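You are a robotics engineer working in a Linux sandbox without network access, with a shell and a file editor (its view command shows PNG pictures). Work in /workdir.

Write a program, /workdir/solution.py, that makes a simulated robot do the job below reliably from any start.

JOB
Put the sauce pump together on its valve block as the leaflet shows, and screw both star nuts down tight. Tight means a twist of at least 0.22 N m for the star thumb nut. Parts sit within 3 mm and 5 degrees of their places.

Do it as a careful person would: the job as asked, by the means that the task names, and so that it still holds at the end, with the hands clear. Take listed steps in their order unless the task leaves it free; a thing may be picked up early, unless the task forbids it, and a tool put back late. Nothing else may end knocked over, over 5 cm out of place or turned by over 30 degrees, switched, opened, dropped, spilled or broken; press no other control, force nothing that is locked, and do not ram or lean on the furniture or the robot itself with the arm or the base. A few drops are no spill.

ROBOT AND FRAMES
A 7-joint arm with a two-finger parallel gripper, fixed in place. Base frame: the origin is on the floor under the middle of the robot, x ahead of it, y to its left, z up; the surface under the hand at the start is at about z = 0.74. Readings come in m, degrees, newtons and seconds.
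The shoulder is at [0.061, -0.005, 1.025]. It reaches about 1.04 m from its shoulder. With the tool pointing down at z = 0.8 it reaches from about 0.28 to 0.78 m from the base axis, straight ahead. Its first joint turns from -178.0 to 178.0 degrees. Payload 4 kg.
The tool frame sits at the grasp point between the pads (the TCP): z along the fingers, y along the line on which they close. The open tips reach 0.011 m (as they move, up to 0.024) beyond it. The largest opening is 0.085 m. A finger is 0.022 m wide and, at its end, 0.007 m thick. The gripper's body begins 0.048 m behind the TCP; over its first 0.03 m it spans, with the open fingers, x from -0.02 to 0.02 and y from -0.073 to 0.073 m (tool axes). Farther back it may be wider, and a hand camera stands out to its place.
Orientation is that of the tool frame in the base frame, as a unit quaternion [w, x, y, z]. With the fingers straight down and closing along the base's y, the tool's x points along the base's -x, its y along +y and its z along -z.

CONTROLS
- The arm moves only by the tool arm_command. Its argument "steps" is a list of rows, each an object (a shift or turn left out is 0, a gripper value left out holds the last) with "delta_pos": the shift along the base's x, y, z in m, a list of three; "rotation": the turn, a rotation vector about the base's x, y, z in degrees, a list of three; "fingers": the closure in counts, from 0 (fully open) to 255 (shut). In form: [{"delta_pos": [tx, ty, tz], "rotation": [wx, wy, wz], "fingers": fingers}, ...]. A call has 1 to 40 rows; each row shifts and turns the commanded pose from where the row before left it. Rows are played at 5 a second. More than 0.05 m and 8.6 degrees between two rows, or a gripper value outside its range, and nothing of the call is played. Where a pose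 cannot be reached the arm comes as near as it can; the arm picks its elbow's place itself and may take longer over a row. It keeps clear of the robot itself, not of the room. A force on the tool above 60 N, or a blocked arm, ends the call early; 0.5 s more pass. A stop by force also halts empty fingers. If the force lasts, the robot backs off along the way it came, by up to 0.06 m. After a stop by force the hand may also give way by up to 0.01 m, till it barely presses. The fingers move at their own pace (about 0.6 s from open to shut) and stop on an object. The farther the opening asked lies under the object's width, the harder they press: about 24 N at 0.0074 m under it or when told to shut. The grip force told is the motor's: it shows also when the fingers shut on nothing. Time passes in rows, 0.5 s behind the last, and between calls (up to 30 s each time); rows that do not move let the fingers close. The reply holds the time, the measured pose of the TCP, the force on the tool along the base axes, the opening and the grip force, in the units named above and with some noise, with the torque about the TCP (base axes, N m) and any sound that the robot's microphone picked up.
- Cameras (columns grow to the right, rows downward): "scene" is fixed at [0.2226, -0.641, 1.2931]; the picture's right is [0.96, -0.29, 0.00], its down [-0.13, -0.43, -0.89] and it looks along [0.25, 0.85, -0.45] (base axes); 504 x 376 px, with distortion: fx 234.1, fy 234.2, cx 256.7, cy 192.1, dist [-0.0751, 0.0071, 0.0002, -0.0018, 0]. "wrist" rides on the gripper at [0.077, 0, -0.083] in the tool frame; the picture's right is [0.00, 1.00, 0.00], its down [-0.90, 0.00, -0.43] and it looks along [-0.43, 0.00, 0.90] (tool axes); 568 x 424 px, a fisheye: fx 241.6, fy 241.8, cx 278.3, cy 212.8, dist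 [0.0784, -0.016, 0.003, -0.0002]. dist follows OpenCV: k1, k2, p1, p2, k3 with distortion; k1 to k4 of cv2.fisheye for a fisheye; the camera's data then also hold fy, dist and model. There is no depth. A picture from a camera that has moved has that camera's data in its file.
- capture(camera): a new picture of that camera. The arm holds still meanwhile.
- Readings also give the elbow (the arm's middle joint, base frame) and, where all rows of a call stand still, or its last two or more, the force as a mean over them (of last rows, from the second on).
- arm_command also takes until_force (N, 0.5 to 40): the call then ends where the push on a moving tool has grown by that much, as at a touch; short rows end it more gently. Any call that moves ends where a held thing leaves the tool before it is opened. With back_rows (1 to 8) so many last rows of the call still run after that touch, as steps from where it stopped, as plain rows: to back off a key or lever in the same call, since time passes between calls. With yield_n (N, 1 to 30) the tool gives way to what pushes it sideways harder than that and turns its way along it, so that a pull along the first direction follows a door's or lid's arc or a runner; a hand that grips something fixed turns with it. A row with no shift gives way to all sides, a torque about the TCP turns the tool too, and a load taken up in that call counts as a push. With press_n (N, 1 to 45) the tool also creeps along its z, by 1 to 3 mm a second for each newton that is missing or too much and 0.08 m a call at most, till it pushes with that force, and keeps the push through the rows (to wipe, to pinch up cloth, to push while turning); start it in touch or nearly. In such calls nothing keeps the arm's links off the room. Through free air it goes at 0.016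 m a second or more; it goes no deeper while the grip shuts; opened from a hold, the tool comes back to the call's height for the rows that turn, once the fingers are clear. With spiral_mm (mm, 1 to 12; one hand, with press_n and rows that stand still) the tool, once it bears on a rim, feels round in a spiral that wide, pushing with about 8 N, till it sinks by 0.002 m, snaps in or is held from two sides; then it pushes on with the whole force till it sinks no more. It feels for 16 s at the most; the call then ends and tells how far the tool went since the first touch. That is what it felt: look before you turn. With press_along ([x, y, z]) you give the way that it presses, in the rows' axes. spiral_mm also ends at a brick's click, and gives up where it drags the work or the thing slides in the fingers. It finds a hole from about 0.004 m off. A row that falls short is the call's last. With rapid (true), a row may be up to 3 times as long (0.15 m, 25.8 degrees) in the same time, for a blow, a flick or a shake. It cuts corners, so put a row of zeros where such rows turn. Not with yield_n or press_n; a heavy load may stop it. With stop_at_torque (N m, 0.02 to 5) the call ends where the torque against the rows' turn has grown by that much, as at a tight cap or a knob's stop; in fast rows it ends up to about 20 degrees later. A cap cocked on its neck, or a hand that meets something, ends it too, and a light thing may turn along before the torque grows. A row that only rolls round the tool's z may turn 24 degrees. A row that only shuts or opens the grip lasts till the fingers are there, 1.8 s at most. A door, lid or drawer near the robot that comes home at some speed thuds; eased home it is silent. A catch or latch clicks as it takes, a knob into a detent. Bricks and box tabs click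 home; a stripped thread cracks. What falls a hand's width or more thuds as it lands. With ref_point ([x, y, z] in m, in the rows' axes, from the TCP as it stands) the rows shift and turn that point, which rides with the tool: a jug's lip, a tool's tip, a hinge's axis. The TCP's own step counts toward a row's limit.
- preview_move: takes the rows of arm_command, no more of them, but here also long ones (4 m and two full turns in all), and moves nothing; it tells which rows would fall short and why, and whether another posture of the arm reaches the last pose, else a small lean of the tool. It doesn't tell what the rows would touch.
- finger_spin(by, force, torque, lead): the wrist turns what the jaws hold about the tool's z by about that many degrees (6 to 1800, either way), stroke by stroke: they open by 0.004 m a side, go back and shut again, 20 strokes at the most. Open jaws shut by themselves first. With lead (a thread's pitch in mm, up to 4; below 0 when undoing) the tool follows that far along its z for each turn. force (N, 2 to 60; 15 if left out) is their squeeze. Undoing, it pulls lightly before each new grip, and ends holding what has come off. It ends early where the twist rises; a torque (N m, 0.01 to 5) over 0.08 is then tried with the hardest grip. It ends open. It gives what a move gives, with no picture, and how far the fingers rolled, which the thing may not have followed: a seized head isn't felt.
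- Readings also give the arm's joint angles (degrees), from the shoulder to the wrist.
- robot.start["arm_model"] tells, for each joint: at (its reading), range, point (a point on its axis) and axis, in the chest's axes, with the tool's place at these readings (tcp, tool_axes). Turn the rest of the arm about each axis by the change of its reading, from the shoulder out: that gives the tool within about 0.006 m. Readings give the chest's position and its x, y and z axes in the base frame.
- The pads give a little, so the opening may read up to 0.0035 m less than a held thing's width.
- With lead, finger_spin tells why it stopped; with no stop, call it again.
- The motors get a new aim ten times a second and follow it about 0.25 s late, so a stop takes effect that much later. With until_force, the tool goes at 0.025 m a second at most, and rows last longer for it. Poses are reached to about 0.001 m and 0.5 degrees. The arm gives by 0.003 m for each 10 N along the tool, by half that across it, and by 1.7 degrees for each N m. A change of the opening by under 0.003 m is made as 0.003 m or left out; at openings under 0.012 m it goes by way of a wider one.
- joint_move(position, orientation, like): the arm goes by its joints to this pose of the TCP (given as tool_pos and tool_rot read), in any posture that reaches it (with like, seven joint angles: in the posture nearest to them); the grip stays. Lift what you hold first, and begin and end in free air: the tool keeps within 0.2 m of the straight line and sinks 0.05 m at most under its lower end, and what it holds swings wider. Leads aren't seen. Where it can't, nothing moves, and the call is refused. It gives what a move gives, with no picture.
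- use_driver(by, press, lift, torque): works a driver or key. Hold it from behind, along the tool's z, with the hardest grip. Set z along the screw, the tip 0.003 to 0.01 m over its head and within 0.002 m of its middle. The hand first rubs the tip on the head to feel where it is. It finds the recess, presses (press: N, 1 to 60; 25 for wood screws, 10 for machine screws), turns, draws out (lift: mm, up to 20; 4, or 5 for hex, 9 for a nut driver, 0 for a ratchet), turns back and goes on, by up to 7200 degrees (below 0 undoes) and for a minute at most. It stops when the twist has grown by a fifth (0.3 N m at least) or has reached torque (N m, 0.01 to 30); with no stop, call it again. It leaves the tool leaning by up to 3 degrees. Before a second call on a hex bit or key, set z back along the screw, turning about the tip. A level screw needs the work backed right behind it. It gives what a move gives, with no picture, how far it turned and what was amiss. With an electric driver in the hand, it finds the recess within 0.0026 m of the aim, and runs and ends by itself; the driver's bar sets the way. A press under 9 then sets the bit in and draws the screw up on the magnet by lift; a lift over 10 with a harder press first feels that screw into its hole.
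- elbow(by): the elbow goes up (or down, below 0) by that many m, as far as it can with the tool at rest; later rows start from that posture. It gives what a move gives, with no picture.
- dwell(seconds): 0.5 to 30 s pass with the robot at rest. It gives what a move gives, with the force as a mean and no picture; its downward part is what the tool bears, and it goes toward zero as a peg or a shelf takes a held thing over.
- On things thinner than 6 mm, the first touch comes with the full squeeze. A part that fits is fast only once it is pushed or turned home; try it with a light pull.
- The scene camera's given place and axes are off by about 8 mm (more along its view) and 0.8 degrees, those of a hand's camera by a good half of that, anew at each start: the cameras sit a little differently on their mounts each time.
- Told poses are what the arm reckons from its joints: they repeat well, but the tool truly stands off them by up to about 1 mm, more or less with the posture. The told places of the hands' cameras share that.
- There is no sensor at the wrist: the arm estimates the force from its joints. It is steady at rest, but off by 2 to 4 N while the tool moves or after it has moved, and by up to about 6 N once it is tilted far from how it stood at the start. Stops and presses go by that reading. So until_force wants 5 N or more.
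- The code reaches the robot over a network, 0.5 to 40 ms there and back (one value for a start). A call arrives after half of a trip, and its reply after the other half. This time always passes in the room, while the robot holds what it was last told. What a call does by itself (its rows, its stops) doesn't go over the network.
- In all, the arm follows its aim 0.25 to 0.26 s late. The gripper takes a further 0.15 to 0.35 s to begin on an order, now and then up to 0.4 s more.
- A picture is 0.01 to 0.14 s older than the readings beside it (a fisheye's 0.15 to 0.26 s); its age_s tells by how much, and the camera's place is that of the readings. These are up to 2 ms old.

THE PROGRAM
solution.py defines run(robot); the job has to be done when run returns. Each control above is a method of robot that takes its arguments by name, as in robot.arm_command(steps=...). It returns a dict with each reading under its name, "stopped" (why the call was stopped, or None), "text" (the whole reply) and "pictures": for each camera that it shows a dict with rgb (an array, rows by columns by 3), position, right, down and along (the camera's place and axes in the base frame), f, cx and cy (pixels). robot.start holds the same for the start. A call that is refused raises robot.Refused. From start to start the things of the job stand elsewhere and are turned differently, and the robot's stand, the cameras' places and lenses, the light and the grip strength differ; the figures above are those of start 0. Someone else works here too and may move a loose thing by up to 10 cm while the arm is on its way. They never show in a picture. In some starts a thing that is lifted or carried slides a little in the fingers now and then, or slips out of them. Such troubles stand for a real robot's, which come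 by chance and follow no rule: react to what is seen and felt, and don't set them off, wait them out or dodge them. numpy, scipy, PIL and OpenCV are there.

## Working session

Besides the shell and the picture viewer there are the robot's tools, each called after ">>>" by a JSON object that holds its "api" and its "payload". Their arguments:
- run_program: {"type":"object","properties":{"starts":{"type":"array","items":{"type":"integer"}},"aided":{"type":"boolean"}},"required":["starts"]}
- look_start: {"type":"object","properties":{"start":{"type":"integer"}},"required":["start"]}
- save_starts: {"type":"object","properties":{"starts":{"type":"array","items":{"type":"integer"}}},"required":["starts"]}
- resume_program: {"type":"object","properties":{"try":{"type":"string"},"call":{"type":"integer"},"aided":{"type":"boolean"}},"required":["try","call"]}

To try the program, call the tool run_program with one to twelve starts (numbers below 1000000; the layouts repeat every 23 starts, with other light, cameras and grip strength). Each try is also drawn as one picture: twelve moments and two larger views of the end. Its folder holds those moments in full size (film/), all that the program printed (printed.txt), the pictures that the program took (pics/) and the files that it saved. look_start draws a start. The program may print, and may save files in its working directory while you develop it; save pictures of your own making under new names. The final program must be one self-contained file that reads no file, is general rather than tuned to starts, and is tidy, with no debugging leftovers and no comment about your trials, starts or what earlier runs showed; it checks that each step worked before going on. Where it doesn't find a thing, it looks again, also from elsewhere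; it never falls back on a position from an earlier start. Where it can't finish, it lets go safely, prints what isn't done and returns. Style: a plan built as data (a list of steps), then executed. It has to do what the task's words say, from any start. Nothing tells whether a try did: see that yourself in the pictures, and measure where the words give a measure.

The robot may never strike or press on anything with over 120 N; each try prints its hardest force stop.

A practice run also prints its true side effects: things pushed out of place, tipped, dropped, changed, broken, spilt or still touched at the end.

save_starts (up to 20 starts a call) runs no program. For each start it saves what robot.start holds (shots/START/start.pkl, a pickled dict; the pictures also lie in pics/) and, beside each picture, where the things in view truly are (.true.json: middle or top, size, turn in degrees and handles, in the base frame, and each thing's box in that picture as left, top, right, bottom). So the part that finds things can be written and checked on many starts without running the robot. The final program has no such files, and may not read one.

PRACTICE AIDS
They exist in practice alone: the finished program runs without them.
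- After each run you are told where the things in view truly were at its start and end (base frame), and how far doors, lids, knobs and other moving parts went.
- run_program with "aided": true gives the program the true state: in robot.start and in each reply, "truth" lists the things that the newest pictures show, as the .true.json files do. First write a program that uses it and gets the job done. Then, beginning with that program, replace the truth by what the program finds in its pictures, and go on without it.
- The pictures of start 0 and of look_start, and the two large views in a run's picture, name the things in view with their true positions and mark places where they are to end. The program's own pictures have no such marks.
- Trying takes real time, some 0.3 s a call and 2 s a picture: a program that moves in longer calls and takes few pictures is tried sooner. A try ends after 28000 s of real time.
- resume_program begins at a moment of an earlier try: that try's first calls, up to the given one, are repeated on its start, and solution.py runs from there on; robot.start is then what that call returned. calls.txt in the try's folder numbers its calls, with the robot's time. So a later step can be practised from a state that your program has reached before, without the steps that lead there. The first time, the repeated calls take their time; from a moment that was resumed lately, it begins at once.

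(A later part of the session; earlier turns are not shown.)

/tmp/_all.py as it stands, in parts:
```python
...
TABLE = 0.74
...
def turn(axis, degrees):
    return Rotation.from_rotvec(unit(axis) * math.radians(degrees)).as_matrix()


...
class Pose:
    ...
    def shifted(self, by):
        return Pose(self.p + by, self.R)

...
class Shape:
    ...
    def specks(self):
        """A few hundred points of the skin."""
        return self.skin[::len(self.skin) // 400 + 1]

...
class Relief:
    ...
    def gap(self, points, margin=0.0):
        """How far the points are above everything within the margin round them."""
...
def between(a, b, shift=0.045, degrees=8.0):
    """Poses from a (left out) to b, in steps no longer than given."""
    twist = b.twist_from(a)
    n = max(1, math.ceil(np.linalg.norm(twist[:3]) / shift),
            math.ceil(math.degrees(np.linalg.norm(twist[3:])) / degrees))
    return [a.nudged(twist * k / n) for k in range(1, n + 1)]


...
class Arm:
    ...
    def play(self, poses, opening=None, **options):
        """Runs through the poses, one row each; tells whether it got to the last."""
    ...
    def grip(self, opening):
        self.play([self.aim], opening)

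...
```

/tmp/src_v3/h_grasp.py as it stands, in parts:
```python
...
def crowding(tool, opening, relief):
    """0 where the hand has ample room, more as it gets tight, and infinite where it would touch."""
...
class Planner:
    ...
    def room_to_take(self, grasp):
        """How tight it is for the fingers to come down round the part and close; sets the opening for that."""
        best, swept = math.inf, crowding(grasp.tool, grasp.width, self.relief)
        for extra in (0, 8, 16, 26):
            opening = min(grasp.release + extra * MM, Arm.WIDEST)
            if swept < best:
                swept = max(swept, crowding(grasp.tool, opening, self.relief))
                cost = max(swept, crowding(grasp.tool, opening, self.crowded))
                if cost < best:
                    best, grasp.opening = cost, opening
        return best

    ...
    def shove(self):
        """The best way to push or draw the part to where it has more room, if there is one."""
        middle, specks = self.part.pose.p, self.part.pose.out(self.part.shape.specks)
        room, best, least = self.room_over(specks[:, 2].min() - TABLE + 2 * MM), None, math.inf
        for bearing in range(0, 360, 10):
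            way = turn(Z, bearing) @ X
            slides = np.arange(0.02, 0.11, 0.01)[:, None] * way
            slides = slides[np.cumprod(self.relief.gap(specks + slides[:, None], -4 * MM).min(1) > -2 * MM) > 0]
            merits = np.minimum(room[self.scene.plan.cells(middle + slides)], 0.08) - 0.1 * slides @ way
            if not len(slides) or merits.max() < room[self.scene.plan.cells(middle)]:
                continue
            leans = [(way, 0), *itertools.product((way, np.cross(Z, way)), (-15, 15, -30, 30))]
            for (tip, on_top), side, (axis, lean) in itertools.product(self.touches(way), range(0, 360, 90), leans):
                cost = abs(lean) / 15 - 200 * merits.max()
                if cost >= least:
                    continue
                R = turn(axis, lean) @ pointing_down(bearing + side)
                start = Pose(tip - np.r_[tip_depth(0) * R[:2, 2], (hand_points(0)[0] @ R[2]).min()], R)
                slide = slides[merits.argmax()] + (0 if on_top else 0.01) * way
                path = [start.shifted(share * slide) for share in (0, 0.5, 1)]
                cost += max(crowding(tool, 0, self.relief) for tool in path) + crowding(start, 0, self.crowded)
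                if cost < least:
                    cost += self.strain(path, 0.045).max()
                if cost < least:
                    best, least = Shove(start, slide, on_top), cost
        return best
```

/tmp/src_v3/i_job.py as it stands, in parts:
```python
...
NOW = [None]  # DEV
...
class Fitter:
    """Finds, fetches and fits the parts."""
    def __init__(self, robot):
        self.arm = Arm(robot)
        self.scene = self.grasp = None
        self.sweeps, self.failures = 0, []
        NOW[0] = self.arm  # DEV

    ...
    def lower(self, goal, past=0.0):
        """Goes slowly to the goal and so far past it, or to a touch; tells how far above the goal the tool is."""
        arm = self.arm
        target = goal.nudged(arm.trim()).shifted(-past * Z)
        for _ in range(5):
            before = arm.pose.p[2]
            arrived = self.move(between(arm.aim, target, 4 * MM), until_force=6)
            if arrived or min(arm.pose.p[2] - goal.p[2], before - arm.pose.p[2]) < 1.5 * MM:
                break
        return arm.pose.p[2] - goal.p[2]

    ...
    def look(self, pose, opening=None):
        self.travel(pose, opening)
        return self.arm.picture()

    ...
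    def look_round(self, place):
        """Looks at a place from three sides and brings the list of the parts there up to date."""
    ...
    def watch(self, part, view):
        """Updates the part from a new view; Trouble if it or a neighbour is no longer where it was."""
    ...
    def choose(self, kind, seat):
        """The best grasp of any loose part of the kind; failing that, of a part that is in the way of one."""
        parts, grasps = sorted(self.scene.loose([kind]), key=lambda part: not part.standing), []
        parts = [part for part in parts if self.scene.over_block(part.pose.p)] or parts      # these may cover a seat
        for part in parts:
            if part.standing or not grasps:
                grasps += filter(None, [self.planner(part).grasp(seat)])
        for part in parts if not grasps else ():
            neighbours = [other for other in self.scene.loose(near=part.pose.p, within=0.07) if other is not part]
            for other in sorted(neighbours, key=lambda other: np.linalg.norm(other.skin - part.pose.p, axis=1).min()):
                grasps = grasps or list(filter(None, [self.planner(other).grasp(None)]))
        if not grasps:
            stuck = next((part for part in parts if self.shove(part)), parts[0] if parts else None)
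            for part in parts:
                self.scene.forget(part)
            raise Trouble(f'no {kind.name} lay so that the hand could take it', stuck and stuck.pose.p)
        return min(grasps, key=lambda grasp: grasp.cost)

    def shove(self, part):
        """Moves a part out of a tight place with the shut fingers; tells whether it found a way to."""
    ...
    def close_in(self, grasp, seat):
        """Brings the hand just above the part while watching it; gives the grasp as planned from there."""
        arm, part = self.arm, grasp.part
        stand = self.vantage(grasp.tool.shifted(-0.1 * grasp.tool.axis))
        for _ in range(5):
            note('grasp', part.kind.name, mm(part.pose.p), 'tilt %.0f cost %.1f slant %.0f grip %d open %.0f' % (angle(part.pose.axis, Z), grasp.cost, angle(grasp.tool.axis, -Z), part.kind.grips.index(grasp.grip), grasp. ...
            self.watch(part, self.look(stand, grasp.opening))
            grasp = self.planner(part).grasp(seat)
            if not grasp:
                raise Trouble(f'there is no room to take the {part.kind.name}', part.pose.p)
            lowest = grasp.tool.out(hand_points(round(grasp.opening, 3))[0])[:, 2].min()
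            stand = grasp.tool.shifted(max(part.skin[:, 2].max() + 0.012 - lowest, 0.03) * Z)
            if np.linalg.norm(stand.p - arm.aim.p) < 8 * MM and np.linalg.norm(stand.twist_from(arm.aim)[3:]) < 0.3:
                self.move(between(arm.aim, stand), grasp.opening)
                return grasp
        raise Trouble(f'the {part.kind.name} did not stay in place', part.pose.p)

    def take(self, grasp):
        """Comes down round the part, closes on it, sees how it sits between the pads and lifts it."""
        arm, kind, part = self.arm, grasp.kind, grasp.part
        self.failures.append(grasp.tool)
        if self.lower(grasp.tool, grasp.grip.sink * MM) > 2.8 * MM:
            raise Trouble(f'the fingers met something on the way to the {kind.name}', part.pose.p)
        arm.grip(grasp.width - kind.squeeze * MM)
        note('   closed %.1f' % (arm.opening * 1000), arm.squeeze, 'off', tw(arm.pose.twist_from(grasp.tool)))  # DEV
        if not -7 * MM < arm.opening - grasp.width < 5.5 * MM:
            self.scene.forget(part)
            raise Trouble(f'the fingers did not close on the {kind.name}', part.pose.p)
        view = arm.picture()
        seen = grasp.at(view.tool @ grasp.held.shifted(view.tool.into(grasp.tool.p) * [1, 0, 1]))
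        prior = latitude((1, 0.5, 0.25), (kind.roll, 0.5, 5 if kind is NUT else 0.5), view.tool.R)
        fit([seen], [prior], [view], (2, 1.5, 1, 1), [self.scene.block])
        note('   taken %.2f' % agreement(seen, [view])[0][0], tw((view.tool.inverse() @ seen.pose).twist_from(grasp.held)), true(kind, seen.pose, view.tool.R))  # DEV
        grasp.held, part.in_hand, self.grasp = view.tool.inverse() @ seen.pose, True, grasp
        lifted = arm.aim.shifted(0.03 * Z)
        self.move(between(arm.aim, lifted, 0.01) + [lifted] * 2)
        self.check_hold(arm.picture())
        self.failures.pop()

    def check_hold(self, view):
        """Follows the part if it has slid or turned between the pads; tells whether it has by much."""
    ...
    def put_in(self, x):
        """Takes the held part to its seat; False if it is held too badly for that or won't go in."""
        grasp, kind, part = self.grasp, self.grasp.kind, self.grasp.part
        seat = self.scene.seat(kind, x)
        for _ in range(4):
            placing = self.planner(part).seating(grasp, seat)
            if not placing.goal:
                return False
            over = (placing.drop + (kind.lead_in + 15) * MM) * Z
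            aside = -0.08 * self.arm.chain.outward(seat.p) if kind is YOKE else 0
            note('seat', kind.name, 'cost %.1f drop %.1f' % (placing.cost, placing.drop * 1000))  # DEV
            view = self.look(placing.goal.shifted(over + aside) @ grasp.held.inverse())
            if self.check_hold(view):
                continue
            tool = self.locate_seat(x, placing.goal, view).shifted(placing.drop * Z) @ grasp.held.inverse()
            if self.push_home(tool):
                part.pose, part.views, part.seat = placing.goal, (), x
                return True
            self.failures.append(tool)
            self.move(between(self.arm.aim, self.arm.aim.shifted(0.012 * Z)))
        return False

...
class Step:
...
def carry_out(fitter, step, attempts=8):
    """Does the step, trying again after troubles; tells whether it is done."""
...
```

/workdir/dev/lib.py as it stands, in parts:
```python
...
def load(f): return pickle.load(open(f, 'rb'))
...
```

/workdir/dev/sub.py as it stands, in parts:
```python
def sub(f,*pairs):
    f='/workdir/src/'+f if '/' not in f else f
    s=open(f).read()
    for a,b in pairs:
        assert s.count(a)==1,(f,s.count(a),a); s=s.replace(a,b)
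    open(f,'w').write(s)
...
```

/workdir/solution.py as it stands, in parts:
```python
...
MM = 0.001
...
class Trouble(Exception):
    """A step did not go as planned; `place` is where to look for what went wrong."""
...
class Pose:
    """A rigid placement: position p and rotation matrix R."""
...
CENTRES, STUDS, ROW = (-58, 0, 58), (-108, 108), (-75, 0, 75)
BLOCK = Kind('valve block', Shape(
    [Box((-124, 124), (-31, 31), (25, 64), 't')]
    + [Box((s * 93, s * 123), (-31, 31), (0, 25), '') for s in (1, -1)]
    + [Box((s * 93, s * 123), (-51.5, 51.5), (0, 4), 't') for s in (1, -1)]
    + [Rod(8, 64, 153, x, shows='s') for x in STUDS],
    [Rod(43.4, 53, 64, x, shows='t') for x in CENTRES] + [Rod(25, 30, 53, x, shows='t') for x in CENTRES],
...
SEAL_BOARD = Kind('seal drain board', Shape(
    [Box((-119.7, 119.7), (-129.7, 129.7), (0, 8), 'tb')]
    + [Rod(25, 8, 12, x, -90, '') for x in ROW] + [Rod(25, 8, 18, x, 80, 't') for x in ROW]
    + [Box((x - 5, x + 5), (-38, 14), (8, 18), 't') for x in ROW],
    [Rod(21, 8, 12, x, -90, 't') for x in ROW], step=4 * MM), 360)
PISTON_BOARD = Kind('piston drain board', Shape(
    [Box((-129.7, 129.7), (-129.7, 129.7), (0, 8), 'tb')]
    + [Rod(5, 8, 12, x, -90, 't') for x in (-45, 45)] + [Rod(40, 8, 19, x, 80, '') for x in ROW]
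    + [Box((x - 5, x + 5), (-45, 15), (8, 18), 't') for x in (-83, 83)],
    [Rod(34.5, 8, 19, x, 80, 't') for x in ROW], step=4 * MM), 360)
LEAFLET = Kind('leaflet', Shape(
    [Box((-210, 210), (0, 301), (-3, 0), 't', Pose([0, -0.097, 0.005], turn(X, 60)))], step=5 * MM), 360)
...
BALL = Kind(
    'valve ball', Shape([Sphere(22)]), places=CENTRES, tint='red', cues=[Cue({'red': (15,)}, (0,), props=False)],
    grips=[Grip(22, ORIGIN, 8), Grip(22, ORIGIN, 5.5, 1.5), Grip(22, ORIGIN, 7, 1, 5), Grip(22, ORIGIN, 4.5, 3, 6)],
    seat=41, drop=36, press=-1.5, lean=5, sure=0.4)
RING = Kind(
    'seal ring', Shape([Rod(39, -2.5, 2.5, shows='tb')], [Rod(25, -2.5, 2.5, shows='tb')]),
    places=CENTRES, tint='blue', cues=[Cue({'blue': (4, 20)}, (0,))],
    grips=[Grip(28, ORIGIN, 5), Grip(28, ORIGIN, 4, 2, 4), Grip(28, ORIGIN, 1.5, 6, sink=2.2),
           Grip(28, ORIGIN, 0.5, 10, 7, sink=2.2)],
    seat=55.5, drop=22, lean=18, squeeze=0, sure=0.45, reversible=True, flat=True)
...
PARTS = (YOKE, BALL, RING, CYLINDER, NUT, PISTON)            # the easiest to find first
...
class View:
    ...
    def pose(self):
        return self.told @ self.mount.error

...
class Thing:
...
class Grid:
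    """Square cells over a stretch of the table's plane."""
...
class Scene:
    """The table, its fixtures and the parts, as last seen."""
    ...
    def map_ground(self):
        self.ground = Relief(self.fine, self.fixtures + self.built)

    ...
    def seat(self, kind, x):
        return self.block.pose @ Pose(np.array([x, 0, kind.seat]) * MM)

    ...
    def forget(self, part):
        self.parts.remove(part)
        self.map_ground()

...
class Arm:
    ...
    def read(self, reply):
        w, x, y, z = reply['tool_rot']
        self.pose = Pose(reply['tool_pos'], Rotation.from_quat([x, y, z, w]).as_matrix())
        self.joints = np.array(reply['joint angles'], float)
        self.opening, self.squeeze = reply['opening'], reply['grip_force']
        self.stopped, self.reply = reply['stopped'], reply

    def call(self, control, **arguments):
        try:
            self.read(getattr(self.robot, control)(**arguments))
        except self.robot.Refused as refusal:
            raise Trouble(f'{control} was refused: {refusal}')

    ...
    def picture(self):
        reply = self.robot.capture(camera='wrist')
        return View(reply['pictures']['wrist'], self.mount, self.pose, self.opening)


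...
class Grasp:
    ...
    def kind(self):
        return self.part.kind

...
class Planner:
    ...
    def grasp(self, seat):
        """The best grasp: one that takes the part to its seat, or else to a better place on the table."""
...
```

```bash
cd /workdir && python3 - <<'E'
import sys; sys.path.insert(0,'dev')
from sub import sub
sub('src/i_job.py',
("        self.sweeps, self.failures = 0, []\n", "        self.sweeps, self.misses, self.failures = 0, 0, []\n"),
("""        if not grasps:
            stuck = next((part for part in parts if self.shove(part)), parts[0] if parts else None)
            for part in parts:
                self.scene.forget(part)
            raise Trouble(f'no {kind.name} lay so that the hand could take it', stuck and stuck.pose.p)
        return min(grasps, key=lambda grasp: grasp.cost)
""",
"""        best = min(grasps, key=lambda grasp: grasp.cost, default=None)
        if best and not (best.kind is RING and self.misses >= 2):      # a ring that is missed twice hangs on something
            return best
        self.misses, parts = 0, [best.part] if best else parts
        stuck = next((part for part in parts if self.shove(part)), parts[0] if parts else None)
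        for part in parts:
            self.scene.forget(part)
        raise Trouble(f'no {kind.name} lay so that the hand could take it', stuck and stuck.pose.p)
"""),
("        self.failures.append(grasp.tool)\n        if self.lower(", "        self.failures.append(grasp.tool)\n        self.misses += 1\n        if self.lower("),
("        self.check_hold(arm.picture())\n        self.failures.pop()\n", "        self.check_hold(arm.picture())\n        self.failures.pop()\n        self.misses = 0\n"))
E
cat > dev/mkres3.py <<'E'
# mkres3.py START TESTFILE : solution.py for a resume of a final run, with the scene cached by final_scene
exec(open('/workdir/dev/lib.py').read())
st=dict(load('/workdir/shots/%s/start.pkl'%sys.argv[1])); st.pop('truth',None)
st['pictures']={'wrist':{k:v for k,v in st['pictures']['wrist'].items() if k!='rgb'}}
e,o,T=load('/workdir/dev/scenes/%s.pkl'%sys.argv[1])
def plain(x):
    if isinstance(x,np.ndarray): return x.tolist()
    if isinstance(x,dict): return {k:plain(v) for k,v in x.items()}
    if isinstance(x,(list,tuple)): return [plain(v) for v in x]
    if isinstance(x,np.generic): return x.item()
    return x
code='''
STATE=%r
def run(robot):
    np.set_printoptions(suppress=True, precision=4, linewidth=200)
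    st,e,o,T=STATE
    class R0: start=st
    f=Fitter(R0); f.arm.robot=robot
    f.arm.call('dwell',seconds=0.5); f.arm.aim=f.arm.pose
    f.arm.mount.error=Pose(np.array(e[0]),np.array(e[1]))
    K={k.name:k for k in (BLOCK,SEAL_BOARD,PISTON_BOARD,LEAFLET)+PARTS}
    sc=Scene.__new__(Scene); sc.mount=f.arm.mount; o=np.float32(o); sc.outline=o; T=[Thing(K[k],Pose(p,np.array(R)),0.6) for k,p,R in T]
    low,high=o.min(0),o.max(0); sc.plan,sc.fine=Grid(low-.03,high+.03,4*MM),Grid(low-.3,high+.3,2*MM)
    sc.block,sc.fixtures,sc.parts=T[0],T[:4],T[4:]; sc.map_ground(); f.scene=sc
    test(f)
'''%(plain((st,e,o,T)),)
open('/workdir/solution.py','w').write(_src+code+open(sys.argv[2]).read())
E
cat > dev/t_hook.py <<'E'
def note(*w):
    if w[0].split()[0] in ("round","shove","grasp","aside","survey","stop","closed","taken","hold","sighting"): print("%6.1f"%NOW[0].reply["time_s"],*w)
def test(f):
    sc,arm=f.scene,f.arm
    sc.parts=[p for p in sc.parts if p.kind not in (BALL,RING)]+[Thing(BALL,sc.seat(BALL,x),.7,seat=x) for x in CENTRES]+[Thing(RING,sc.seat(RING,x),.7,seat=x) for x in CENTRES[:2]]; sc.map_ground()
    f.look_round(arm.pose.p)
    f.misses=MISSES
    print(carry_out(f,Step('ring',Fitter.fit_part,(RING,58))))
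MISSES=0
E
python3 dev/mkres3.py 137 dev/t_hook.py
```

```text
(no output)
```

>>> {"api": "resume_program", "payload": {"try": "051_start137", "call": 131}}

```text
start 137: the program ran to its end; ended at 456 s after 125 calls; force stops 0; side effects: none; picture: runs/054_start137/film.png
truly, at the start (base frame, m): valve ball middle [0.502, 0.356, 0.751], turned -135.0 degrees; seal ring middle [0.543, 0.645, 0.76], turned 90.0 degrees; pump cylinder middle [0.408, 0.373, 0.775], turned -64.0 degrees; piston middle [0.63, -0.197, 0.784], turned 179.0 degrees; valve ball middle [0.542, 0.423, 0.751], turned -2.0 degrees; seal ring middle [0.543, 0.57, 0.76], turned 90.0 degrees; pump cylinder middle [0.508, 0.749, 0.775], turned -60.0 degrees; piston middle [0.395, -0.043, 0.784], turned -45.0 degrees; valve ball middle [0.735, 0.595, 0.751], turned -117.0 degrees; seal ring middle [0.543, 0.495, 0.76], turned 90.0 degrees; pump cylinder middle [0.698, 0.192, 0.775], turned -14.0 degrees; piston middle [0.571, -0.028, 0.792], turned -110.0 degrees; yoke bar middle [0.486, 0.195, 0.752], turned -51.0 degrees; star thumb nut middle [0.526, -0.174, 0.755], turned -164.0 degrees; star thumb nut middle [0.488, -0.035, 0.758], turned -91.0 degrees; piston drain board middle [0.589, -0.01, 0.75], turned -84.0 degrees
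truly, at the end (base frame, m): seal ring middle [0.554, 0.526, 0.757], turned 59.0 degrees; pump cylinder middle [0.408, 0.373, 0.775], turned -64.0 degrees; piston middle [0.63, -0.197, 0.784], turned 179.0 degrees; pump cylinder middle [0.508, 0.749, 0.775], turned -60.0 degrees; piston middle [0.395, -0.043, 0.784], turned -45.0 degrees; valve ball middle [0.596, 0.328, 0.781], turned -116.0 degrees; pump cylinder middle [0.698, 0.192, 0.775], turned -14.0 degrees; piston middle [0.571, -0.028, 0.792], turned -110.0 degrees; yoke bar middle [0.486, 0.195, 0.752], turned -51.0 degrees; star thumb nut middle [0.526, -0.174, 0.755], turned -164.0 degrees; star thumb nut middle [0.488, -0.035, 0.758], turned -91.0 degrees; seal drain board middle [0.546, 0.595, 0.749], turned -90.0 degrees
eal ring [565.8 500.5 755.5] tilt 14 cost 8.2 slant 2 grip 0 open 49
 267.8 grasp seal ring [565.8 500.4 755.3] tilt 17 cost 10.2 slant 1 grip 0 open 49
 269.6 grasp seal ring [565.9 500.3 755.6] tilt 19 cost 27.0 slant 22 grip 3 open 57
 273.4 grasp seal ring [566.1 500.4 756. ] tilt 18 cost 10.7 slant 2 grip 1 open 57
 277.0 grasp seal ring [566.1 500.4 756.3] tilt 19 cost 26.6 slant 21 grip 3 open 49
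ring: the seal ring did not stay in place
 295.9 round [566.2 500.3 756.8] ring 0.94 tilt 19 lacking 0
 295.9 grasp seal ring [566.2 500.3 756.8] tilt 19 cost 24.7 slant 17 grip 3 open 57
 299.9 grasp seal ring [566.3 500.4 756.9] tilt 18 cost 11.3 slant 5 grip 0 open 49
 302.6 grasp seal ring [566.5 500.6 756.9] tilt 19 cost 24.7 slant 17 grip 3 open 57
 310.5    closed 38.4 29.7 off -0.3 1.2 -2.1/0.1 -0.1 0.0 |
ring: the fingers did not close on the seal ring
 326.8 round [566.6 500.7 757. ] ring 0.94 tilt 13 lacking 0
 326.8 shove seal ring [562. 495. 788.] [25.7 30.6  0. ] True slant 15
 335.9    stop lag 0.0  [-5.1, -3.5, 1.8]
ring: no seal ring lay so that the hand could take it
 355.4 round [590.6 531.2 739.2] ring 0.94 tilt 16 lacking 0
 355.4 grasp seal ring [565.7 500.4 754.7] tilt 16 cost 6.8 slant 0 grip 0 open 57
 360.1 grasp seal ring [565.7 500.7 754.8] tilt 17 cost 10.8 slant 1 grip 0 open 49
 362.0 grasp seal ring [565.6 500.6 755.2] tilt 20 cost 26.7 slant 21 grip 3 open 57
 365.6 grasp seal ring [565.7 501.  755.9] tilt 18 cost 10.7 slant 5 grip 0 open 49
 369.1 grasp seal ring [565.8 501.2 756.2] tilt 19 cost 21.4 slant 3 grip 3 open 49
ring: the seal ring did not stay in place
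 387.2 round [566.1 501.3 756.8] ring 0.94 tilt 19 lacking 0
 387.2 grasp seal ring [566.1 501.3 756.8] tilt 19 cost 24.7 slant 10 grip 3 open 49
 391.2 grasp seal ring [566.  501.2 756.7] tilt 22 cost 26.2 slant 18 grip 3 open 49
 403.7    closed 39.1 33.0 off -0.0 0.5 -1.9/-0.2 -0.1 -0.1 |
ring: the fingers did not close on the seal ring
 418.2 round [566.  501.2 756.6] ring 0.94 tilt 14 lacking 0
 418.2 grasp seal ring [565.6 501.2 755. ] tilt 14 cost 7.6 slant 2 grip 1 open 49
 422.9 grasp seal ring [565.5 501.2 754.8] tilt 17 cost 8.6 slant 1 grip 1 open 57
 429.8    closed 39.1 33.6 off 0.7 -0.2 0.1/0.1 -0.1 -0.2 |
ring: the fingers did not close on the seal ring
 444.9 round [565.4 501.2 755.4] ring 0.93 tilt 12 lacking 0
 444.9 shove seal ring [560.2 498.4 787.3] [-10.3  28.2   0. ] True slant 15
ring: no seal ring lay so that the hand could take it
False
```

```bash
cd /workdir && cat > dev/t_rigid.py <<'E'
def test(f):
    arm=f.arm
    print('open',arm.opening,arm.squeeze,arm.pose.p)
    for k in range(4):
        arm.play(between(arm.aim,arm.aim.shifted(0.008*Z),0.004)+[arm.aim.shifted(0.008*Z)]*3)
        print(k,'open',arm.opening,arm.squeeze,arm.reply['ft_force'],arm.stopped)
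        if k in (0,3): arm.picture()
    arm.call('dwell',seconds=2); print('open',arm.opening,arm.squeeze)
    arm.grip(0.028); print('open',arm.opening,arm.squeeze); arm.picture()
E
python3 dev/mkres3.py 137 dev/t_rigid.py; head -c 1500 runs/054_start137/printed.txt
```

```text
 233.3    sighting 0.00 530 0.7 -0.3 -0.6/-0.0 0.1 -0.0 | 
 233.3 round [553.4 440.  851.1] bar 0.87 tilt 3 cylinder 0.70 tilt 0 ring 0.92 tilt 18 lacking 0
 233.3 grasp seal ring [566.3 500.3 755.4] tilt 18 cost 18.2 slant 2 grip 3 open 49
 239.1 grasp seal ring [566.3 500.1 755.5] tilt 18 cost 7.9 slant 2 grip 1 open 57
 241.0 grasp seal ring [566.1 500.1 756. ] tilt 19 cost 24.6 slant 5 grip 3 open 57
 248.3    closed 38.9 32.7 off -0.6 0.6 -2.2/0.1 0.1 0.3 |
ring: the fingers did not close on the seal ring
 263.0 round [566.1 500.  756.1] ring 0.94 tilt 14 lacking 0
 263.0 grasp seal ring [565.8 500.5 755.5] tilt 14 cost 8.2 slant 2 grip 0 open 49
 267.8 grasp seal ring [565.8 500.4 755.3] tilt 17 cost 10.2 slant 1 grip 0 open 49
 269.6 grasp seal ring [565.9 500.3 755.6] tilt 19 cost 27.0 slant 22 grip 3 open 57
 273.4 grasp seal ring [566.1 500.4 756. ] tilt 18 cost 10.7 slant 2 grip 1 open 57
 277.0 grasp seal ring [566.1 500.4 756.3] tilt 19 cost 26.6 slant 21 grip 3 open 49
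ring: the seal ring did not stay in place
 295.9 round [566.2 500.3 756.8] ring 0.94 tilt 19 lacking 0
 295.9 grasp seal ring [566.2 500.3 756.8] tilt 19 cost 24.7 slant 17 grip 3 open 57
 299.9 grasp seal ring [566.3 500.4 756.9] tilt 18 cost 11.3 slant 5 grip 0 open 49
 302.6 grasp seal ring [566.5 500.6 756.9] tilt 19 cost 24.7 slant 17 grip 3 open 57
 310.5    closed 38.4 29.7 off -0.3 1.2 -2.1/0.1 -0.1 0.0 |
ring: the fingers did not close on the seal ring
 326.8 round [566.6 500.7 757. ] rin
```

>>> {"api": "resume_program", "payload": {"try": "051_start137", "call": 138}}

```text
start 137: the program ran to its end; ended at 239 s after 10 calls; force stops 0; side effects: none; picture: runs/055_start137/film.png
truly, at the start (base frame, m): valve ball middle [0.502, 0.356, 0.751], turned -135.0 degrees; seal ring middle [0.543, 0.645, 0.76], turned 90.0 degrees; pump cylinder middle [0.408, 0.373, 0.775], turned -64.0 degrees; piston middle [0.63, -0.197, 0.784], turned 179.0 degrees; valve ball middle [0.542, 0.423, 0.751], turned -2.0 degrees; seal ring middle [0.543, 0.57, 0.76], turned 90.0 degrees; pump cylinder middle [0.508, 0.749, 0.775], turned -60.0 degrees; piston middle [0.395, -0.043, 0.784], turned -45.0 degrees; valve ball middle [0.735, 0.595, 0.751], turned -117.0 degrees; seal ring middle [0.543, 0.495, 0.76], turned 90.0 degrees; pump cylinder middle [0.698, 0.192, 0.775], turned -14.0 degrees; piston middle [0.571, -0.028, 0.792], turned -110.0 degrees; yoke bar middle [0.486, 0.195, 0.752], turned -51.0 degrees; star thumb nut middle [0.526, -0.174, 0.755], turned -164.0 degrees; star thumb nut middle [0.488, -0.035, 0.758], turned -91.0 degrees; piston drain board middle [0.589, -0.01, 0.75], turned -84.0 degrees
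truly, at the end (base frame, m): seal ring middle [0.566, 0.495, 0.757], turned 61.0 degrees; pump cylinder middle [0.408, 0.373, 0.775], turned -64.0 degrees; piston middle [0.63, -0.197, 0.784], turned 179.0 degrees; seal ring middle [0.595, 0.27, 0.795], turned 70.0 degrees; pump cylinder middle [0.508, 0.749, 0.775], turned -60.0 degrees; piston middle [0.395, -0.043, 0.784], turned -45.0 degrees; seal ring middle [0.594, 0.211, 0.795], turned 48.0 degrees; pump cylinder middle [0.698, 0.192, 0.775], turned -14.0 degrees; piston middle [0.571, -0.028, 0.792], turned -110.0 degrees; yoke bar middle [0.486, 0.195, 0.752], turned -51.0 degrees; star thumb nut middle [0.526, -0.174, 0.755], turned -164.0 degrees; star thumb nut middle [0.488, -0.035, 0.758], turned -91.0 degrees; seal drain board middle [0.555, 0.57, 0.749], turned -90.0 degrees
open 0.0379 29.6 [0.5647 0.4991 0.7801]
0 open 0.0281 0.1 [-1.4, -1.4, -0.3] stopped in row 4: the held thing left the tool; the commanded pose is now the measured one
1 open 0.0281 0.0 [-2.6, -0.3, -1.0] None
2 open 0.0281 0.0 [-3.0, 0.2, -1.2] None
3 open 0.0281 0.0 [-1.5, 1.0, 0.6] None
open 0.0281 0.1
open 0.0281 0.1
```

```bash
cd /workdir && ls runs/055_start137/pics runs/055_start137/film | head -40; ls runs/054_start137/film; python3 - <<'E'
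import cv2,glob,numpy as np
fs=sorted(glob.glob('runs/055_start137/pics/*wrist.png'))[-3:]
ims=[cv2.resize(cv2.imread(f)[120:340,160:400],None,fx=2,fy=2,interpolation=cv2.INTER_CUBIC) for f in fs]
cv2.imwrite('view/a.png',np.hstack(ims))
E
```

```text
runs/055_start137/film:
00_227s.png
01_227s.png
02_227s.png
03_239s.png
04_239s.png
05_239s.png
06_239s.png
07_239s.png
08_239s.png
09_239s.png
10_239s.png
11_239s.png

runs/055_start137/pics:
167_wrist.json
167_wrist.png
171_wrist.json
171_wrist.png
175_wrist.json
175_wrist.png
00_0s.png
01_22s.png
02_77s.png
03_98s.png
04_121s.png
05_153s.png
06_181s.png
07_225s.png
08_270s.png
09_319s.png
10_398s.png
11_456s.png
```

View /workdir/view/a.png

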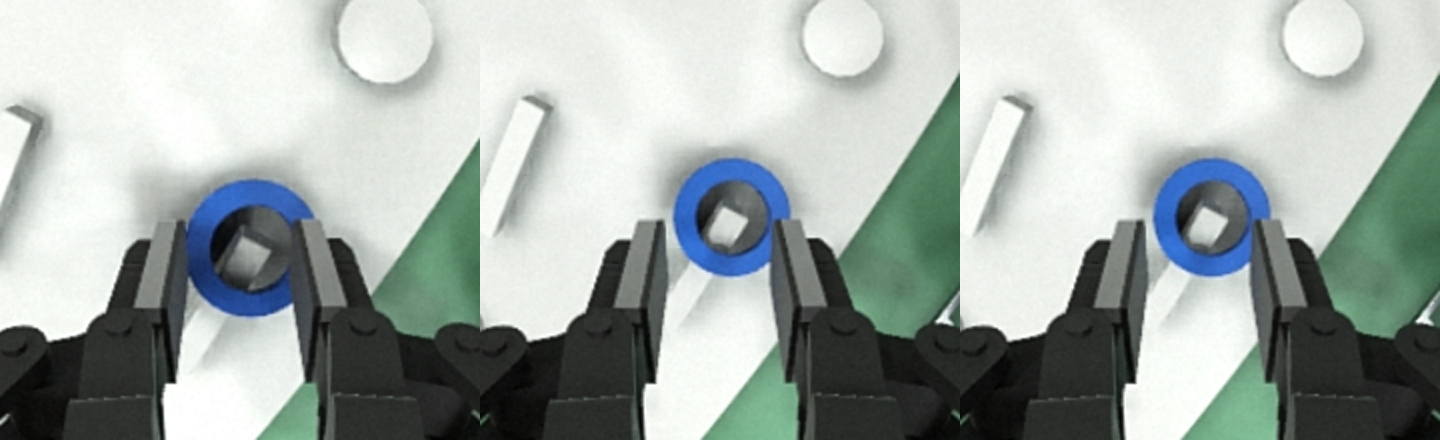

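```bash
cd /workdir && awk '$2>420 && $2<436' runs/054_start137/calls.txt; awk '$2>320 && $2<342' runs/054_start137/calls.txt
```

```text
237 422.9 s arm_command
238 422.9 s capture
239 424.8 s arm_command
240 424.8 s capture
241 426.6 s arm_command
242 428.5 s arm_command
243 429.8 s arm_command
244 431.0 s arm_command
245 432.9 s arm_command
187 322.8 s arm_command
188 322.8 s capture
189 326.8 s arm_command
190 326.8 s capture
191 330.0 s arm_command
192 330.0 s capture
193 332.8 s arm_command
194 335.9 s arm_command
195 338.1 s arm_command
196 339.2 s arm_command
197 340.4 s arm_command
```

>>> {"api": "resume_program", "payload": {"try": "054_start137", "call": 243}}

```text
start 137: the program ran to its end; ended at 441 s after 10 calls; force stops 0; side effects: pump seal is still touched; picture: runs/056_start137/film.png
truly, at the start (base frame, m): valve ball middle [0.502, 0.356, 0.751], turned -135.0 degrees; seal ring middle [0.543, 0.645, 0.76], turned 90.0 degrees; pump cylinder middle [0.408, 0.373, 0.775], turned -64.0 degrees; piston middle [0.63, -0.197, 0.784], turned 179.0 degrees; valve ball middle [0.542, 0.423, 0.751], turned -2.0 degrees; seal ring middle [0.543, 0.57, 0.76], turned 90.0 degrees; pump cylinder middle [0.508, 0.749, 0.775], turned -60.0 degrees; piston middle [0.395, -0.043, 0.784], turned -45.0 degrees; valve ball middle [0.735, 0.595, 0.751], turned -117.0 degrees; seal ring middle [0.543, 0.495, 0.76], turned 90.0 degrees; pump cylinder middle [0.698, 0.192, 0.775], turned -14.0 degrees; piston middle [0.571, -0.028, 0.792], turned -110.0 degrees; yoke bar middle [0.486, 0.195, 0.752], turned -51.0 degrees; star thumb nut middle [0.526, -0.174, 0.755], turned -164.0 degrees; star thumb nut middle [0.488, -0.035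, 0.758], turned -91.0 degrees; piston drain board middle [0.589, -0.01, 0.75], turned -84.0 degrees
truly, at the end (base frame, m): seal ring middle [0.565, 0.501, 0.787], turned 59.0 degrees; pump cylinder middle [0.408, 0.373, 0.775], turned -64.0 degrees; piston middle [0.63, -0.197, 0.784], turned 179.0 degrees; seal ring middle [0.595, 0.27, 0.795], turned 70.0 degrees; pump cylinder middle [0.508, 0.749, 0.775], turned -60.0 degrees; piston middle [0.395, -0.043, 0.784], turned -45.0 degrees; seal ring middle [0.594, 0.211, 0.795], turned 48.0 degrees; pump cylinder middle [0.698, 0.192, 0.775], turned -14.0 degrees; piston middle [0.571, -0.028, 0.792], turned -110.0 degrees; yoke bar middle [0.486, 0.195, 0.752], turned -51.0 degrees; star thumb nut middle [0.526, -0.174, 0.755], turned -164.0 degrees; star thumb nut middle [0.488, -0.035, 0.758], turned -91.0 degrees; seal drain board middle [0.555, 0.571, 0.749], turned -90.0 degrees
open 0.0391 34.4 [0.5632 0.4994 0.7756]
0 open 0.0293 3.0 [-1.1, -1.8, -1.6] None
1 open 0.0293 3.3 [-1.5, -1.0, -0.4] None
2 open 0.0293 2.5 [-1.8, -0.8, -1.1] None
3 open 0.0293 3.3 [-2.2, -0.4, -1.5] None
open 0.0293 3.2
open 0.0293 2.8
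```

```bash
cd /workdir && python3 - <<'E'
import sys; sys.path.insert(0,'dev')
from sub import sub
sub('src/i_job.py',
("        if not -7 * MM < arm.opening - grasp.width < 5.5 * MM:\n", "        if not grasp.width - 7 * MM < arm.opening < grasp.release - 4.5 * MM:      # a hooked ring gives only when lifted\n"),
("        for _ in range(5):\n            note('grasp'", "        for _ in range(4):\n            note('grasp'"),
("""        raise Trouble(f'the {part.kind.name} did not stay in place', part.pose.p)
""","""        self.watch(part, self.look(stand, grasp.opening))
        return grasp
"""))
E
python3 dev/mkres3.py 137 dev/t_hook.py; awk 'length>120' src/*.py | grep -v DEV
```

```text
        if not grasp.width - 7 * MM < arm.opening < grasp.release - 4.5 * MM:      # a hooked ring gives only when lifted
```

>>> {"api": "resume_program", "payload": {"try": "051_start137", "call": 131}}

```text
start 137: the program ran to its end; ended at 387 s after 92 calls; force stops 0; side effects: none; picture: runs/057_start137/film.png
truly, at the start (base frame, m): valve ball middle [0.502, 0.356, 0.751], turned -135.0 degrees; seal ring middle [0.543, 0.645, 0.76], turned 90.0 degrees; pump cylinder middle [0.408, 0.373, 0.775], turned -64.0 degrees; piston middle [0.63, -0.197, 0.784], turned 179.0 degrees; valve ball middle [0.542, 0.423, 0.751], turned -2.0 degrees; seal ring middle [0.543, 0.57, 0.76], turned 90.0 degrees; pump cylinder middle [0.508, 0.749, 0.775], turned -60.0 degrees; piston middle [0.395, -0.043, 0.784], turned -45.0 degrees; valve ball middle [0.735, 0.595, 0.751], turned -117.0 degrees; seal ring middle [0.543, 0.495, 0.76], turned 90.0 degrees; pump cylinder middle [0.698, 0.192, 0.775], turned -14.0 degrees; piston middle [0.571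, -0.028, 0.792], turned -110.0 degrees; yoke bar middle [0.486, 0.195, 0.752], turned -51.0 degrees; star thumb nut middle [0.526, -0.174, 0.755], turned -164.0 degrees; star thumb nut middle [0.488, -0.035, 0.758], turned -91.0 degrees; piston drain board middle [0.589, -0.01, 0.75], turned -84.0 degrees
truly, at the end (base frame, m): seal ring middle [0.594, 0.329, 0.795], turned 18.0 degrees; pump cylinder middle [0.408, 0.373, 0.775], turned -64.0 degrees; piston middle [0.63, -0.197, 0.784], turned 179.0 degrees; valve ball middle [0.594, 0.271, 0.781], turned -18.0 degrees; seal ring middle [0.595, 0.27, 0.795], turned 70.0 degrees; pump cylinder middle [0.508, 0.749, 0.775], turned -60.0 degrees; piston middle [0.395, -0.043, 0.784], turned -45.0 degrees; valve ball middle [0.596, 0.328, 0.781], turned -116.0 degrees; seal ring middle [0.594, 0.211, 0.795], turned 48.0 degrees; pump cylinder middle [0.698, 0.192, 0.775], turned -14.0 degrees; piston middle [0.571, -0.028, 0.792], turned -110.0 degrees; yoke bar middle [0.486, 0.195, 0.752], turned -51.0 degrees; star thumb nut middle [0.526, -0.174, 0.755], turned -164.0 degrees; star thumb nut middle [0.488, -0.035, 0.758], turned -91.0 degrees; seal drain board middle [0.592, 0.518, 0.749], turned -85.0 degrees; leaflet middle [0.908, 0.174, 0.873], turned -84.0 degrees
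246.5    closed 38.9 33.6 off -0.3 0.0 -1.7/-0.1 -0.1 0.1 |
 246.5    taken 0.40 0.5 -0.0 -2.0/-0.0 -0.3 -0.0 | 
 247.6    stop lag 0.0 stopped in row 3: the held thing left the tool; the commanded pose is now the measured one [-3.3, -0.7, -1.9]
ring: the seal ring left the fingers
 262.2 round [570.6 502.  797.4] ring 0.94 tilt 13 lacking 0
 262.2 grasp seal ring [565.6 498.5 755.5] tilt 13 cost 6.1 slant 3 grip 0 open 57
 266.3 grasp seal ring [565.5 498.3 755.2] tilt 18 cost 6.4 slant 2 grip 0 open 57
 268.1 grasp seal ring [565.5 498.3 755.7] tilt 20 cost 25.3 slant 14 grip 3 open 57
 276.2    closed 39.1 32.8 off 0.9 0.1 -3.0/-0.1 -0.0 0.3 |
 276.2    taken 0.44 -0.1 -0.6 -3.5/-0.1 -0.3 -0.0 | 
 277.2    stop lag 0.0 stopped in row 3: the held thing left the tool; the commanded pose is now the measured one [-2.7, 0.5, -2.9]
ring: the seal ring left the fingers
 293.3 round [568.4 501.5 796.3] ring 0.93 tilt 11 lacking 0
 293.3 shove seal ring [565.  497.2 787.6] [ 45.  -53.6   0. ] True slant 0
ring: no seal ring lay so that the hand could take it
 323.8    sighting 0.00 421 1.3 0.0 -0.1/-0.1 0.1 0.0 | 
 323.8 round [610.8 445.  750.3] bar 0.89 tilt 2 ring 0.93 tilt 14 lacking 0
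 323.8 grasp seal ring [607.8 446.5 754.9] tilt 14 cost 7.9 slant 8 grip 0 open 49
 327.7 grasp seal ring [607.7 446.5 755.1] tilt 17 cost 18.5 slant 4 grip 3 open 49
 335.9 grasp seal ring [608.  446.3 755.7] tilt 19 cost 28.9 slant 18 grip 3 open 49
 347.2    closed 39.1 33.7 off -0.3 0.2 -3.7/0.2 0.1 0.2 |
 347.2    taken 0.29 -1.2 -0.7 -3.4/0.0 -0.2 0.0 | 
 349.1    hold 0.56 0.2 -0.0 0.8/-0.1 0.6 -0.0 | 0.77 0.8 0.2 2.1/-0.6 5.3 0.2 | B 
 349.1 aside seal ring [ 431.5 -221.6  742.5] tilt 0 drop 2.8
 357.2    hold 0.84 0.0 0.2 0.1/-0.7 0.1 0.2 | 0.84 -0.3 0.2 0.6/-0.8 -0.0 0.2 | A 
 359.8    stop lag 3.7 stopped in row 5: the force on the tool changed by as much as was asked; the commanded pose now lies on the row's line, as far along as the tool got [-1.1, 1.1, -1.6]
 364.2 grasp seal ring [ 431.5 -221.6  742.5] tilt 0 cost 6.5 slant 0 grip 2 open 57
 367.8 grasp seal ring [ 431.9 -222.6  742.5] tilt 0 cost 6.4 slant 0 grip 2 open 57
 375.0    closed 28.8 3.1 off -0.2 -0.1 -1.4/-0.1 0.1 0.0 |
 375.0    taken 0.92 0.8 0.4 -1.7/-0.0 -0.9 -0.1 | 
 376.9    hold 0.90 0.1 0.0 -0.1/0.0 -0.2 0.0 | 0.90 1.0 0.1 -1.5/0.0 0.8 -0.0 | A 
 382.3    hold 0.87 0.1 0.0 -0.1/-0.0 -0.1 0.0 | 0.86 0.7 0.0 -1.1/-0.0 0.9 -0.0 | A 
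 387.4    sighting 0.92 387 0.2 0.2 0.0/-0.0 -0.0 0.0 | 
True
```

```bash
cd /workdir && cp /tmp/src_v3/i_job.py src/i_job.py && python3 - <<'E'
import sys; sys.path.insert(0,'dev')
from sub import sub
sub('src/i_job.py',
("        if not -7 * MM < arm.opening - grasp.width < 5.5 * MM:\n", "        if not grasp.width - 7 * MM < arm.opening < grasp.release - 4.5 * MM:\n"),
("        for _ in range(5):\n            note('grasp'", "        for _ in range(4):\n            note('grasp'"),
("""        raise Trouble(f'the {part.kind.name} did not stay in place', part.pose.p)
""","""        self.watch(part, self.look(stand, grasp.opening))
        return grasp
"""))
sub('src/h_grasp.py',
("""        best, swept = math.inf, crowding(grasp.tool, grasp.width, self.relief)
""","""        best, swept = math.inf, crowding(grasp.tool, grasp.width, self.relief)
        if not grasp.kind.squeeze:      # on a soft part, the fingers can finish closing as it rises
            swept = min(swept, 6)
"""),
("""        for bearing in range(0, 360, 10):
            way = turn(Z, bearing) @ X
            slides = np.arange(0.02, 0.11, 0.01)[:, None] * way
""","""        on_board = (specks[:, 2] - self.scene.ground.gap(specks, -4 * MM)).max() > TABLE + 6 * MM
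        for bearing in range(0, 360, 10):
            way = turn(Z, bearing) @ X
            slides = np.arange(0.02, 0.035 if on_board else 0.11, 0.01)[:, None] * way      # a board may come along
"""))
E
sed -i '/f.misses=MISSES/d' dev/t_hook.py; python3 dev/mkres3.py 137 dev/t_hook.py; awk 'length>120' src/*.py | grep -v DEV
```

```text
(no output)
```

>>> {"api": "resume_program", "payload": {"try": "051_start137", "call": 131}}

```text
start 137: the program ran to its end; ended at 314 s after 58 calls; force stops 0; side effects: none; picture: runs/058_start137/film.png
truly, at the start (base frame, m): valve ball middle [0.502, 0.356, 0.751], turned -135.0 degrees; seal ring middle [0.543, 0.645, 0.76], turned 90.0 degrees; pump cylinder middle [0.408, 0.373, 0.775], turned -64.0 degrees; piston middle [0.63, -0.197, 0.784], turned 179.0 degrees; valve ball middle [0.542, 0.423, 0.751], turned -2.0 degrees; seal ring middle [0.543, 0.57, 0.76], turned 90.0 degrees; pump cylinder middle [0.508, 0.749, 0.775], turned -60.0 degrees; piston middle [0.395, -0.043, 0.784], turned -45.0 degrees; valve ball middle [0.735, 0.595, 0.751], turned -117.0 degrees; seal ring middle [0.543, 0.495, 0.76], turned 90.0 degrees; pump cylinder middle [0.698, 0.192, 0.775], turned -14.0 degrees; piston middle [0.571, -0.028, 0.792], turned -110.0 degrees; yoke bar middle [0.486, 0.195, 0.752], turned -51.0 degrees; star thumb nut middle [0.526, -0.174, 0.755], turned -164.0 degrees; star thumb nut middle [0.488, -0.035, 0.758], turned -91.0 degrees; piston drain board middle [0.589, -0.01, 0.75], turned -84.0 degrees
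truly, at the end (base frame, m): seal ring middle [0.595, 0.328, 0.795], turned 76.0 degrees; pump cylinder middle [0.408, 0.373, 0.775], turned -64.0 degrees; piston middle [0.63, -0.197, 0.784], turned 179.0 degrees; valve ball middle [0.594, 0.271, 0.781], turned -18.0 degrees; seal ring middle [0.595, 0.27, 0.795], turned 70.0 degrees; pump cylinder middle [0.508, 0.749, 0.775], turned -60.0 degrees; piston middle [0.395, -0.043, 0.784], turned -45.0 degrees; valve ball middle [0.596, 0.328, 0.781], turned -116.0 degrees; seal ring middle [0.594, 0.211, 0.795], turned 48.0 degrees; pump cylinder middle [0.698, 0.192, 0.775], turned -14.0 degrees; piston middle [0.571, -0.028, 0.792], turned -110.0 degrees; yoke bar middle [0.486, 0.195, 0.752], turned -51.0 degrees; star thumb nut middle [0.526, -0.174, 0.755], turned -164.0 degrees; star thumb nut middle [0.488, -0.035, 0.758], turned -91.0 degrees; seal drain board middle [0.555, 0.571, 0.749], turned -90.0 degrees; leaflet middle [0.908, 0.174, 0.873], turned -84.0 degrees
 233.3    sighting 0.00 529 0.7 -0.2 -0.7/0.0 0.1 -0.0 | 
 233.3 round [553.6 439.9 850.9] bar 0.86 tilt 3 cylinder 0.70 tilt 0 ring 0.92 tilt 19 lacking 0
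 233.3 grasp seal ring [566.3 500.5 755.4] tilt 19 cost 12.0 slant 5 grip 1 open 49
 238.8 grasp seal ring [566.2 500.3 755.6] tilt 19 cost 11.4 slant 5 grip 1 open 49
 245.6    closed 38.9 33.3 off -0.0 0.3 -0.4/-0.1 -0.1 -0.1 |
 245.6    taken 0.35 0.2 -0.3 -1.0/-0.0 -0.9 0.0 | 
 246.5    stop lag 0.0 stopped in row 3: the held thing left the tool; the commanded pose is now the measured one [-1.7, 0.2, -2.7]
ring: the seal ring left the fingers
 261.4 round [565.4 496.7 793.2] ring 0.94 tilt 11 lacking 0
 261.4 grasp seal ring [564.  498.7 755.5] tilt 11 cost 4.9 slant 6 grip 1 open 57
 267.2 grasp seal ring [563.5 498.6 754.7] tilt 16 cost 6.1 slant 0 grip 0 open 57
 274.9    closed 39.1 34.0 off 0.3 -0.4 0.4/0.2 -0.2 0.1 |
 274.9    taken 0.33 0.1 -0.2 0.2/-0.1 -0.5 0.2 | 
 275.9    stop lag 0.0 stopped in row 3: the held thing left the tool; the commanded pose is now the measured one [-1.8, 0.0, -0.7]
ring: the seal ring left the fingers
 291.0 round [566.2 497.8 794.1] ring 0.94 tilt 13 lacking 0
 291.0 grasp seal ring [563.8 498.1 755.7] tilt 13 cost 4.1 slant 5 grip 0 open 57
 294.6 grasp seal ring [563.8 498.1 755.4] tilt 17 cost 10.7 slant 1 grip 0 open 57
 302.4    closed 38.9 32.6 off -0.3 -0.7 0.2/0.0 -0.0 -0.1 |
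 302.4    taken 0.35 0.6 -0.2 -0.3/-0.0 -0.8 0.1 | 
 304.2    hold 0.94 0.3 0.4 3.0/-0.0 -0.2 -0.1 | 0.94 1.4 0.5 1.5/-0.1 -0.1 -0.0 | A 
 308.4    hold 0.87 0.5 0.1 -0.9/-0.0 -0.1 -0.2 | 0.88 1.0 0.1 -1.6/-0.0 0.1 -0.1 | A 
 311.4    stop lag 1.7 stopped in row 5: the force on the tool changed by as much as was asked; the commanded pose now lies on the row's line, as far along as the tool got [-2.8, -1.0, 3.4]
 314.1    sighting 0.91 429 0.8 -0.1 0.3/-0.0 -0.0 0.0 | 
True
```

```bash
cd /workdir && awk '($2>243 && $2<248)||($2>273 && $2<277)' runs/058_start137/calls.txt; cat > dev/t_rigid.py <<'E'
def test(f):
    arm=f.arm
    print('open',arm.opening,arm.squeeze,arm.pose.p)
    g=arm.aim.shifted(0.03*Z)
    arm.play(between(arm.aim,g,0.002)+[g]*2)
    print('open',arm.opening,arm.squeeze,arm.reply['ft_force'],arm.stopped); arm.picture()
E
python3 dev/mkres3.py 137 dev/t_rigid.py
```

```text
144 244.4 s arm_command
145 245.6 s arm_command
146 245.6 s capture
147 246.5 s arm_command
148 247.7 s arm_command
161 273.8 s arm_command
162 274.9 s arm_command
163 274.9 s capture
164 275.9 s arm_command
```

>>> {"api": "resume_program", "payload": {"try": "058_start137", "call": 146}}

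```text
start 137: the program ran to its end; ended at 248 s after 3 calls; force stops 0; side effects: pump seal is still touched; picture: runs/059_start137/film.png
truly, at the start (base frame, m): valve ball middle [0.502, 0.356, 0.751], turned -135.0 degrees; seal ring middle [0.543, 0.645, 0.76], turned 90.0 degrees; pump cylinder middle [0.408, 0.373, 0.775], turned -64.0 degrees; piston middle [0.63, -0.197, 0.784], turned 179.0 degrees; valve ball middle [0.542, 0.423, 0.751], turned -2.0 degrees; seal ring middle [0.543, 0.57, 0.76], turned 90.0 degrees; pump cylinder middle [0.508, 0.749, 0.775], turned -60.0 degrees; piston middle [0.395, -0.043, 0.784], turned -45.0 degrees; valve ball middle [0.735, 0.595, 0.751], turned -117.0 degrees; seal ring middle [0.543, 0.495, 0.76], turned 90.0 degrees; pump cylinder middle [0.698, 0.192, 0.775], turned -14.0 degrees; piston middle [0.571, -0.028, 0.792], turned -110.0 degrees; yoke bar middle [0.486, 0.195, 0.752], turned -51.0 degrees; star thumb nut middle [0.526, -0.174, 0.755], turned -164.0 degrees; star thumb nut middle [0.488, -0.035, 0.758], turned -91.0 degrees; piston drain board middle [0.589, -0.01, 0.75], turned -84.0 degrees
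truly, at the end (base frame, m): seal ring middle [0.566, 0.5, 0.761], turned 64.0 degrees; pump cylinder middle [0.408, 0.373, 0.775], turned -64.0 degrees; piston middle [0.63, -0.197, 0.784], turned 179.0 degrees; pump cylinder middle [0.508, 0.749, 0.775], turned -60.0 degrees; piston middle [0.395, -0.043, 0.784], turned -45.0 degrees; pump cylinder middle [0.698, 0.192, 0.775], turned -14.0 degrees; piston middle [0.571, -0.028, 0.792], turned -110.0 degrees; yoke bar middle [0.486, 0.195, 0.752], turned -51.0 degrees; star thumb nut middle [0.526, -0.174, 0.755], turned -164.0 degrees; star thumb nut middle [0.488, -0.035, 0.758], turned -91.0 degrees; seal drain board middle [0.555, 0.57, 0.749], turned -90.0 degrees
open 0.0389 33.6 [0.5649 0.4969 0.7758]
open 0.0293 3.0 [-1.3, -1.7, -2.2] stopped in row 4: the held thing left the tool; the commanded pose is now the measured one
```

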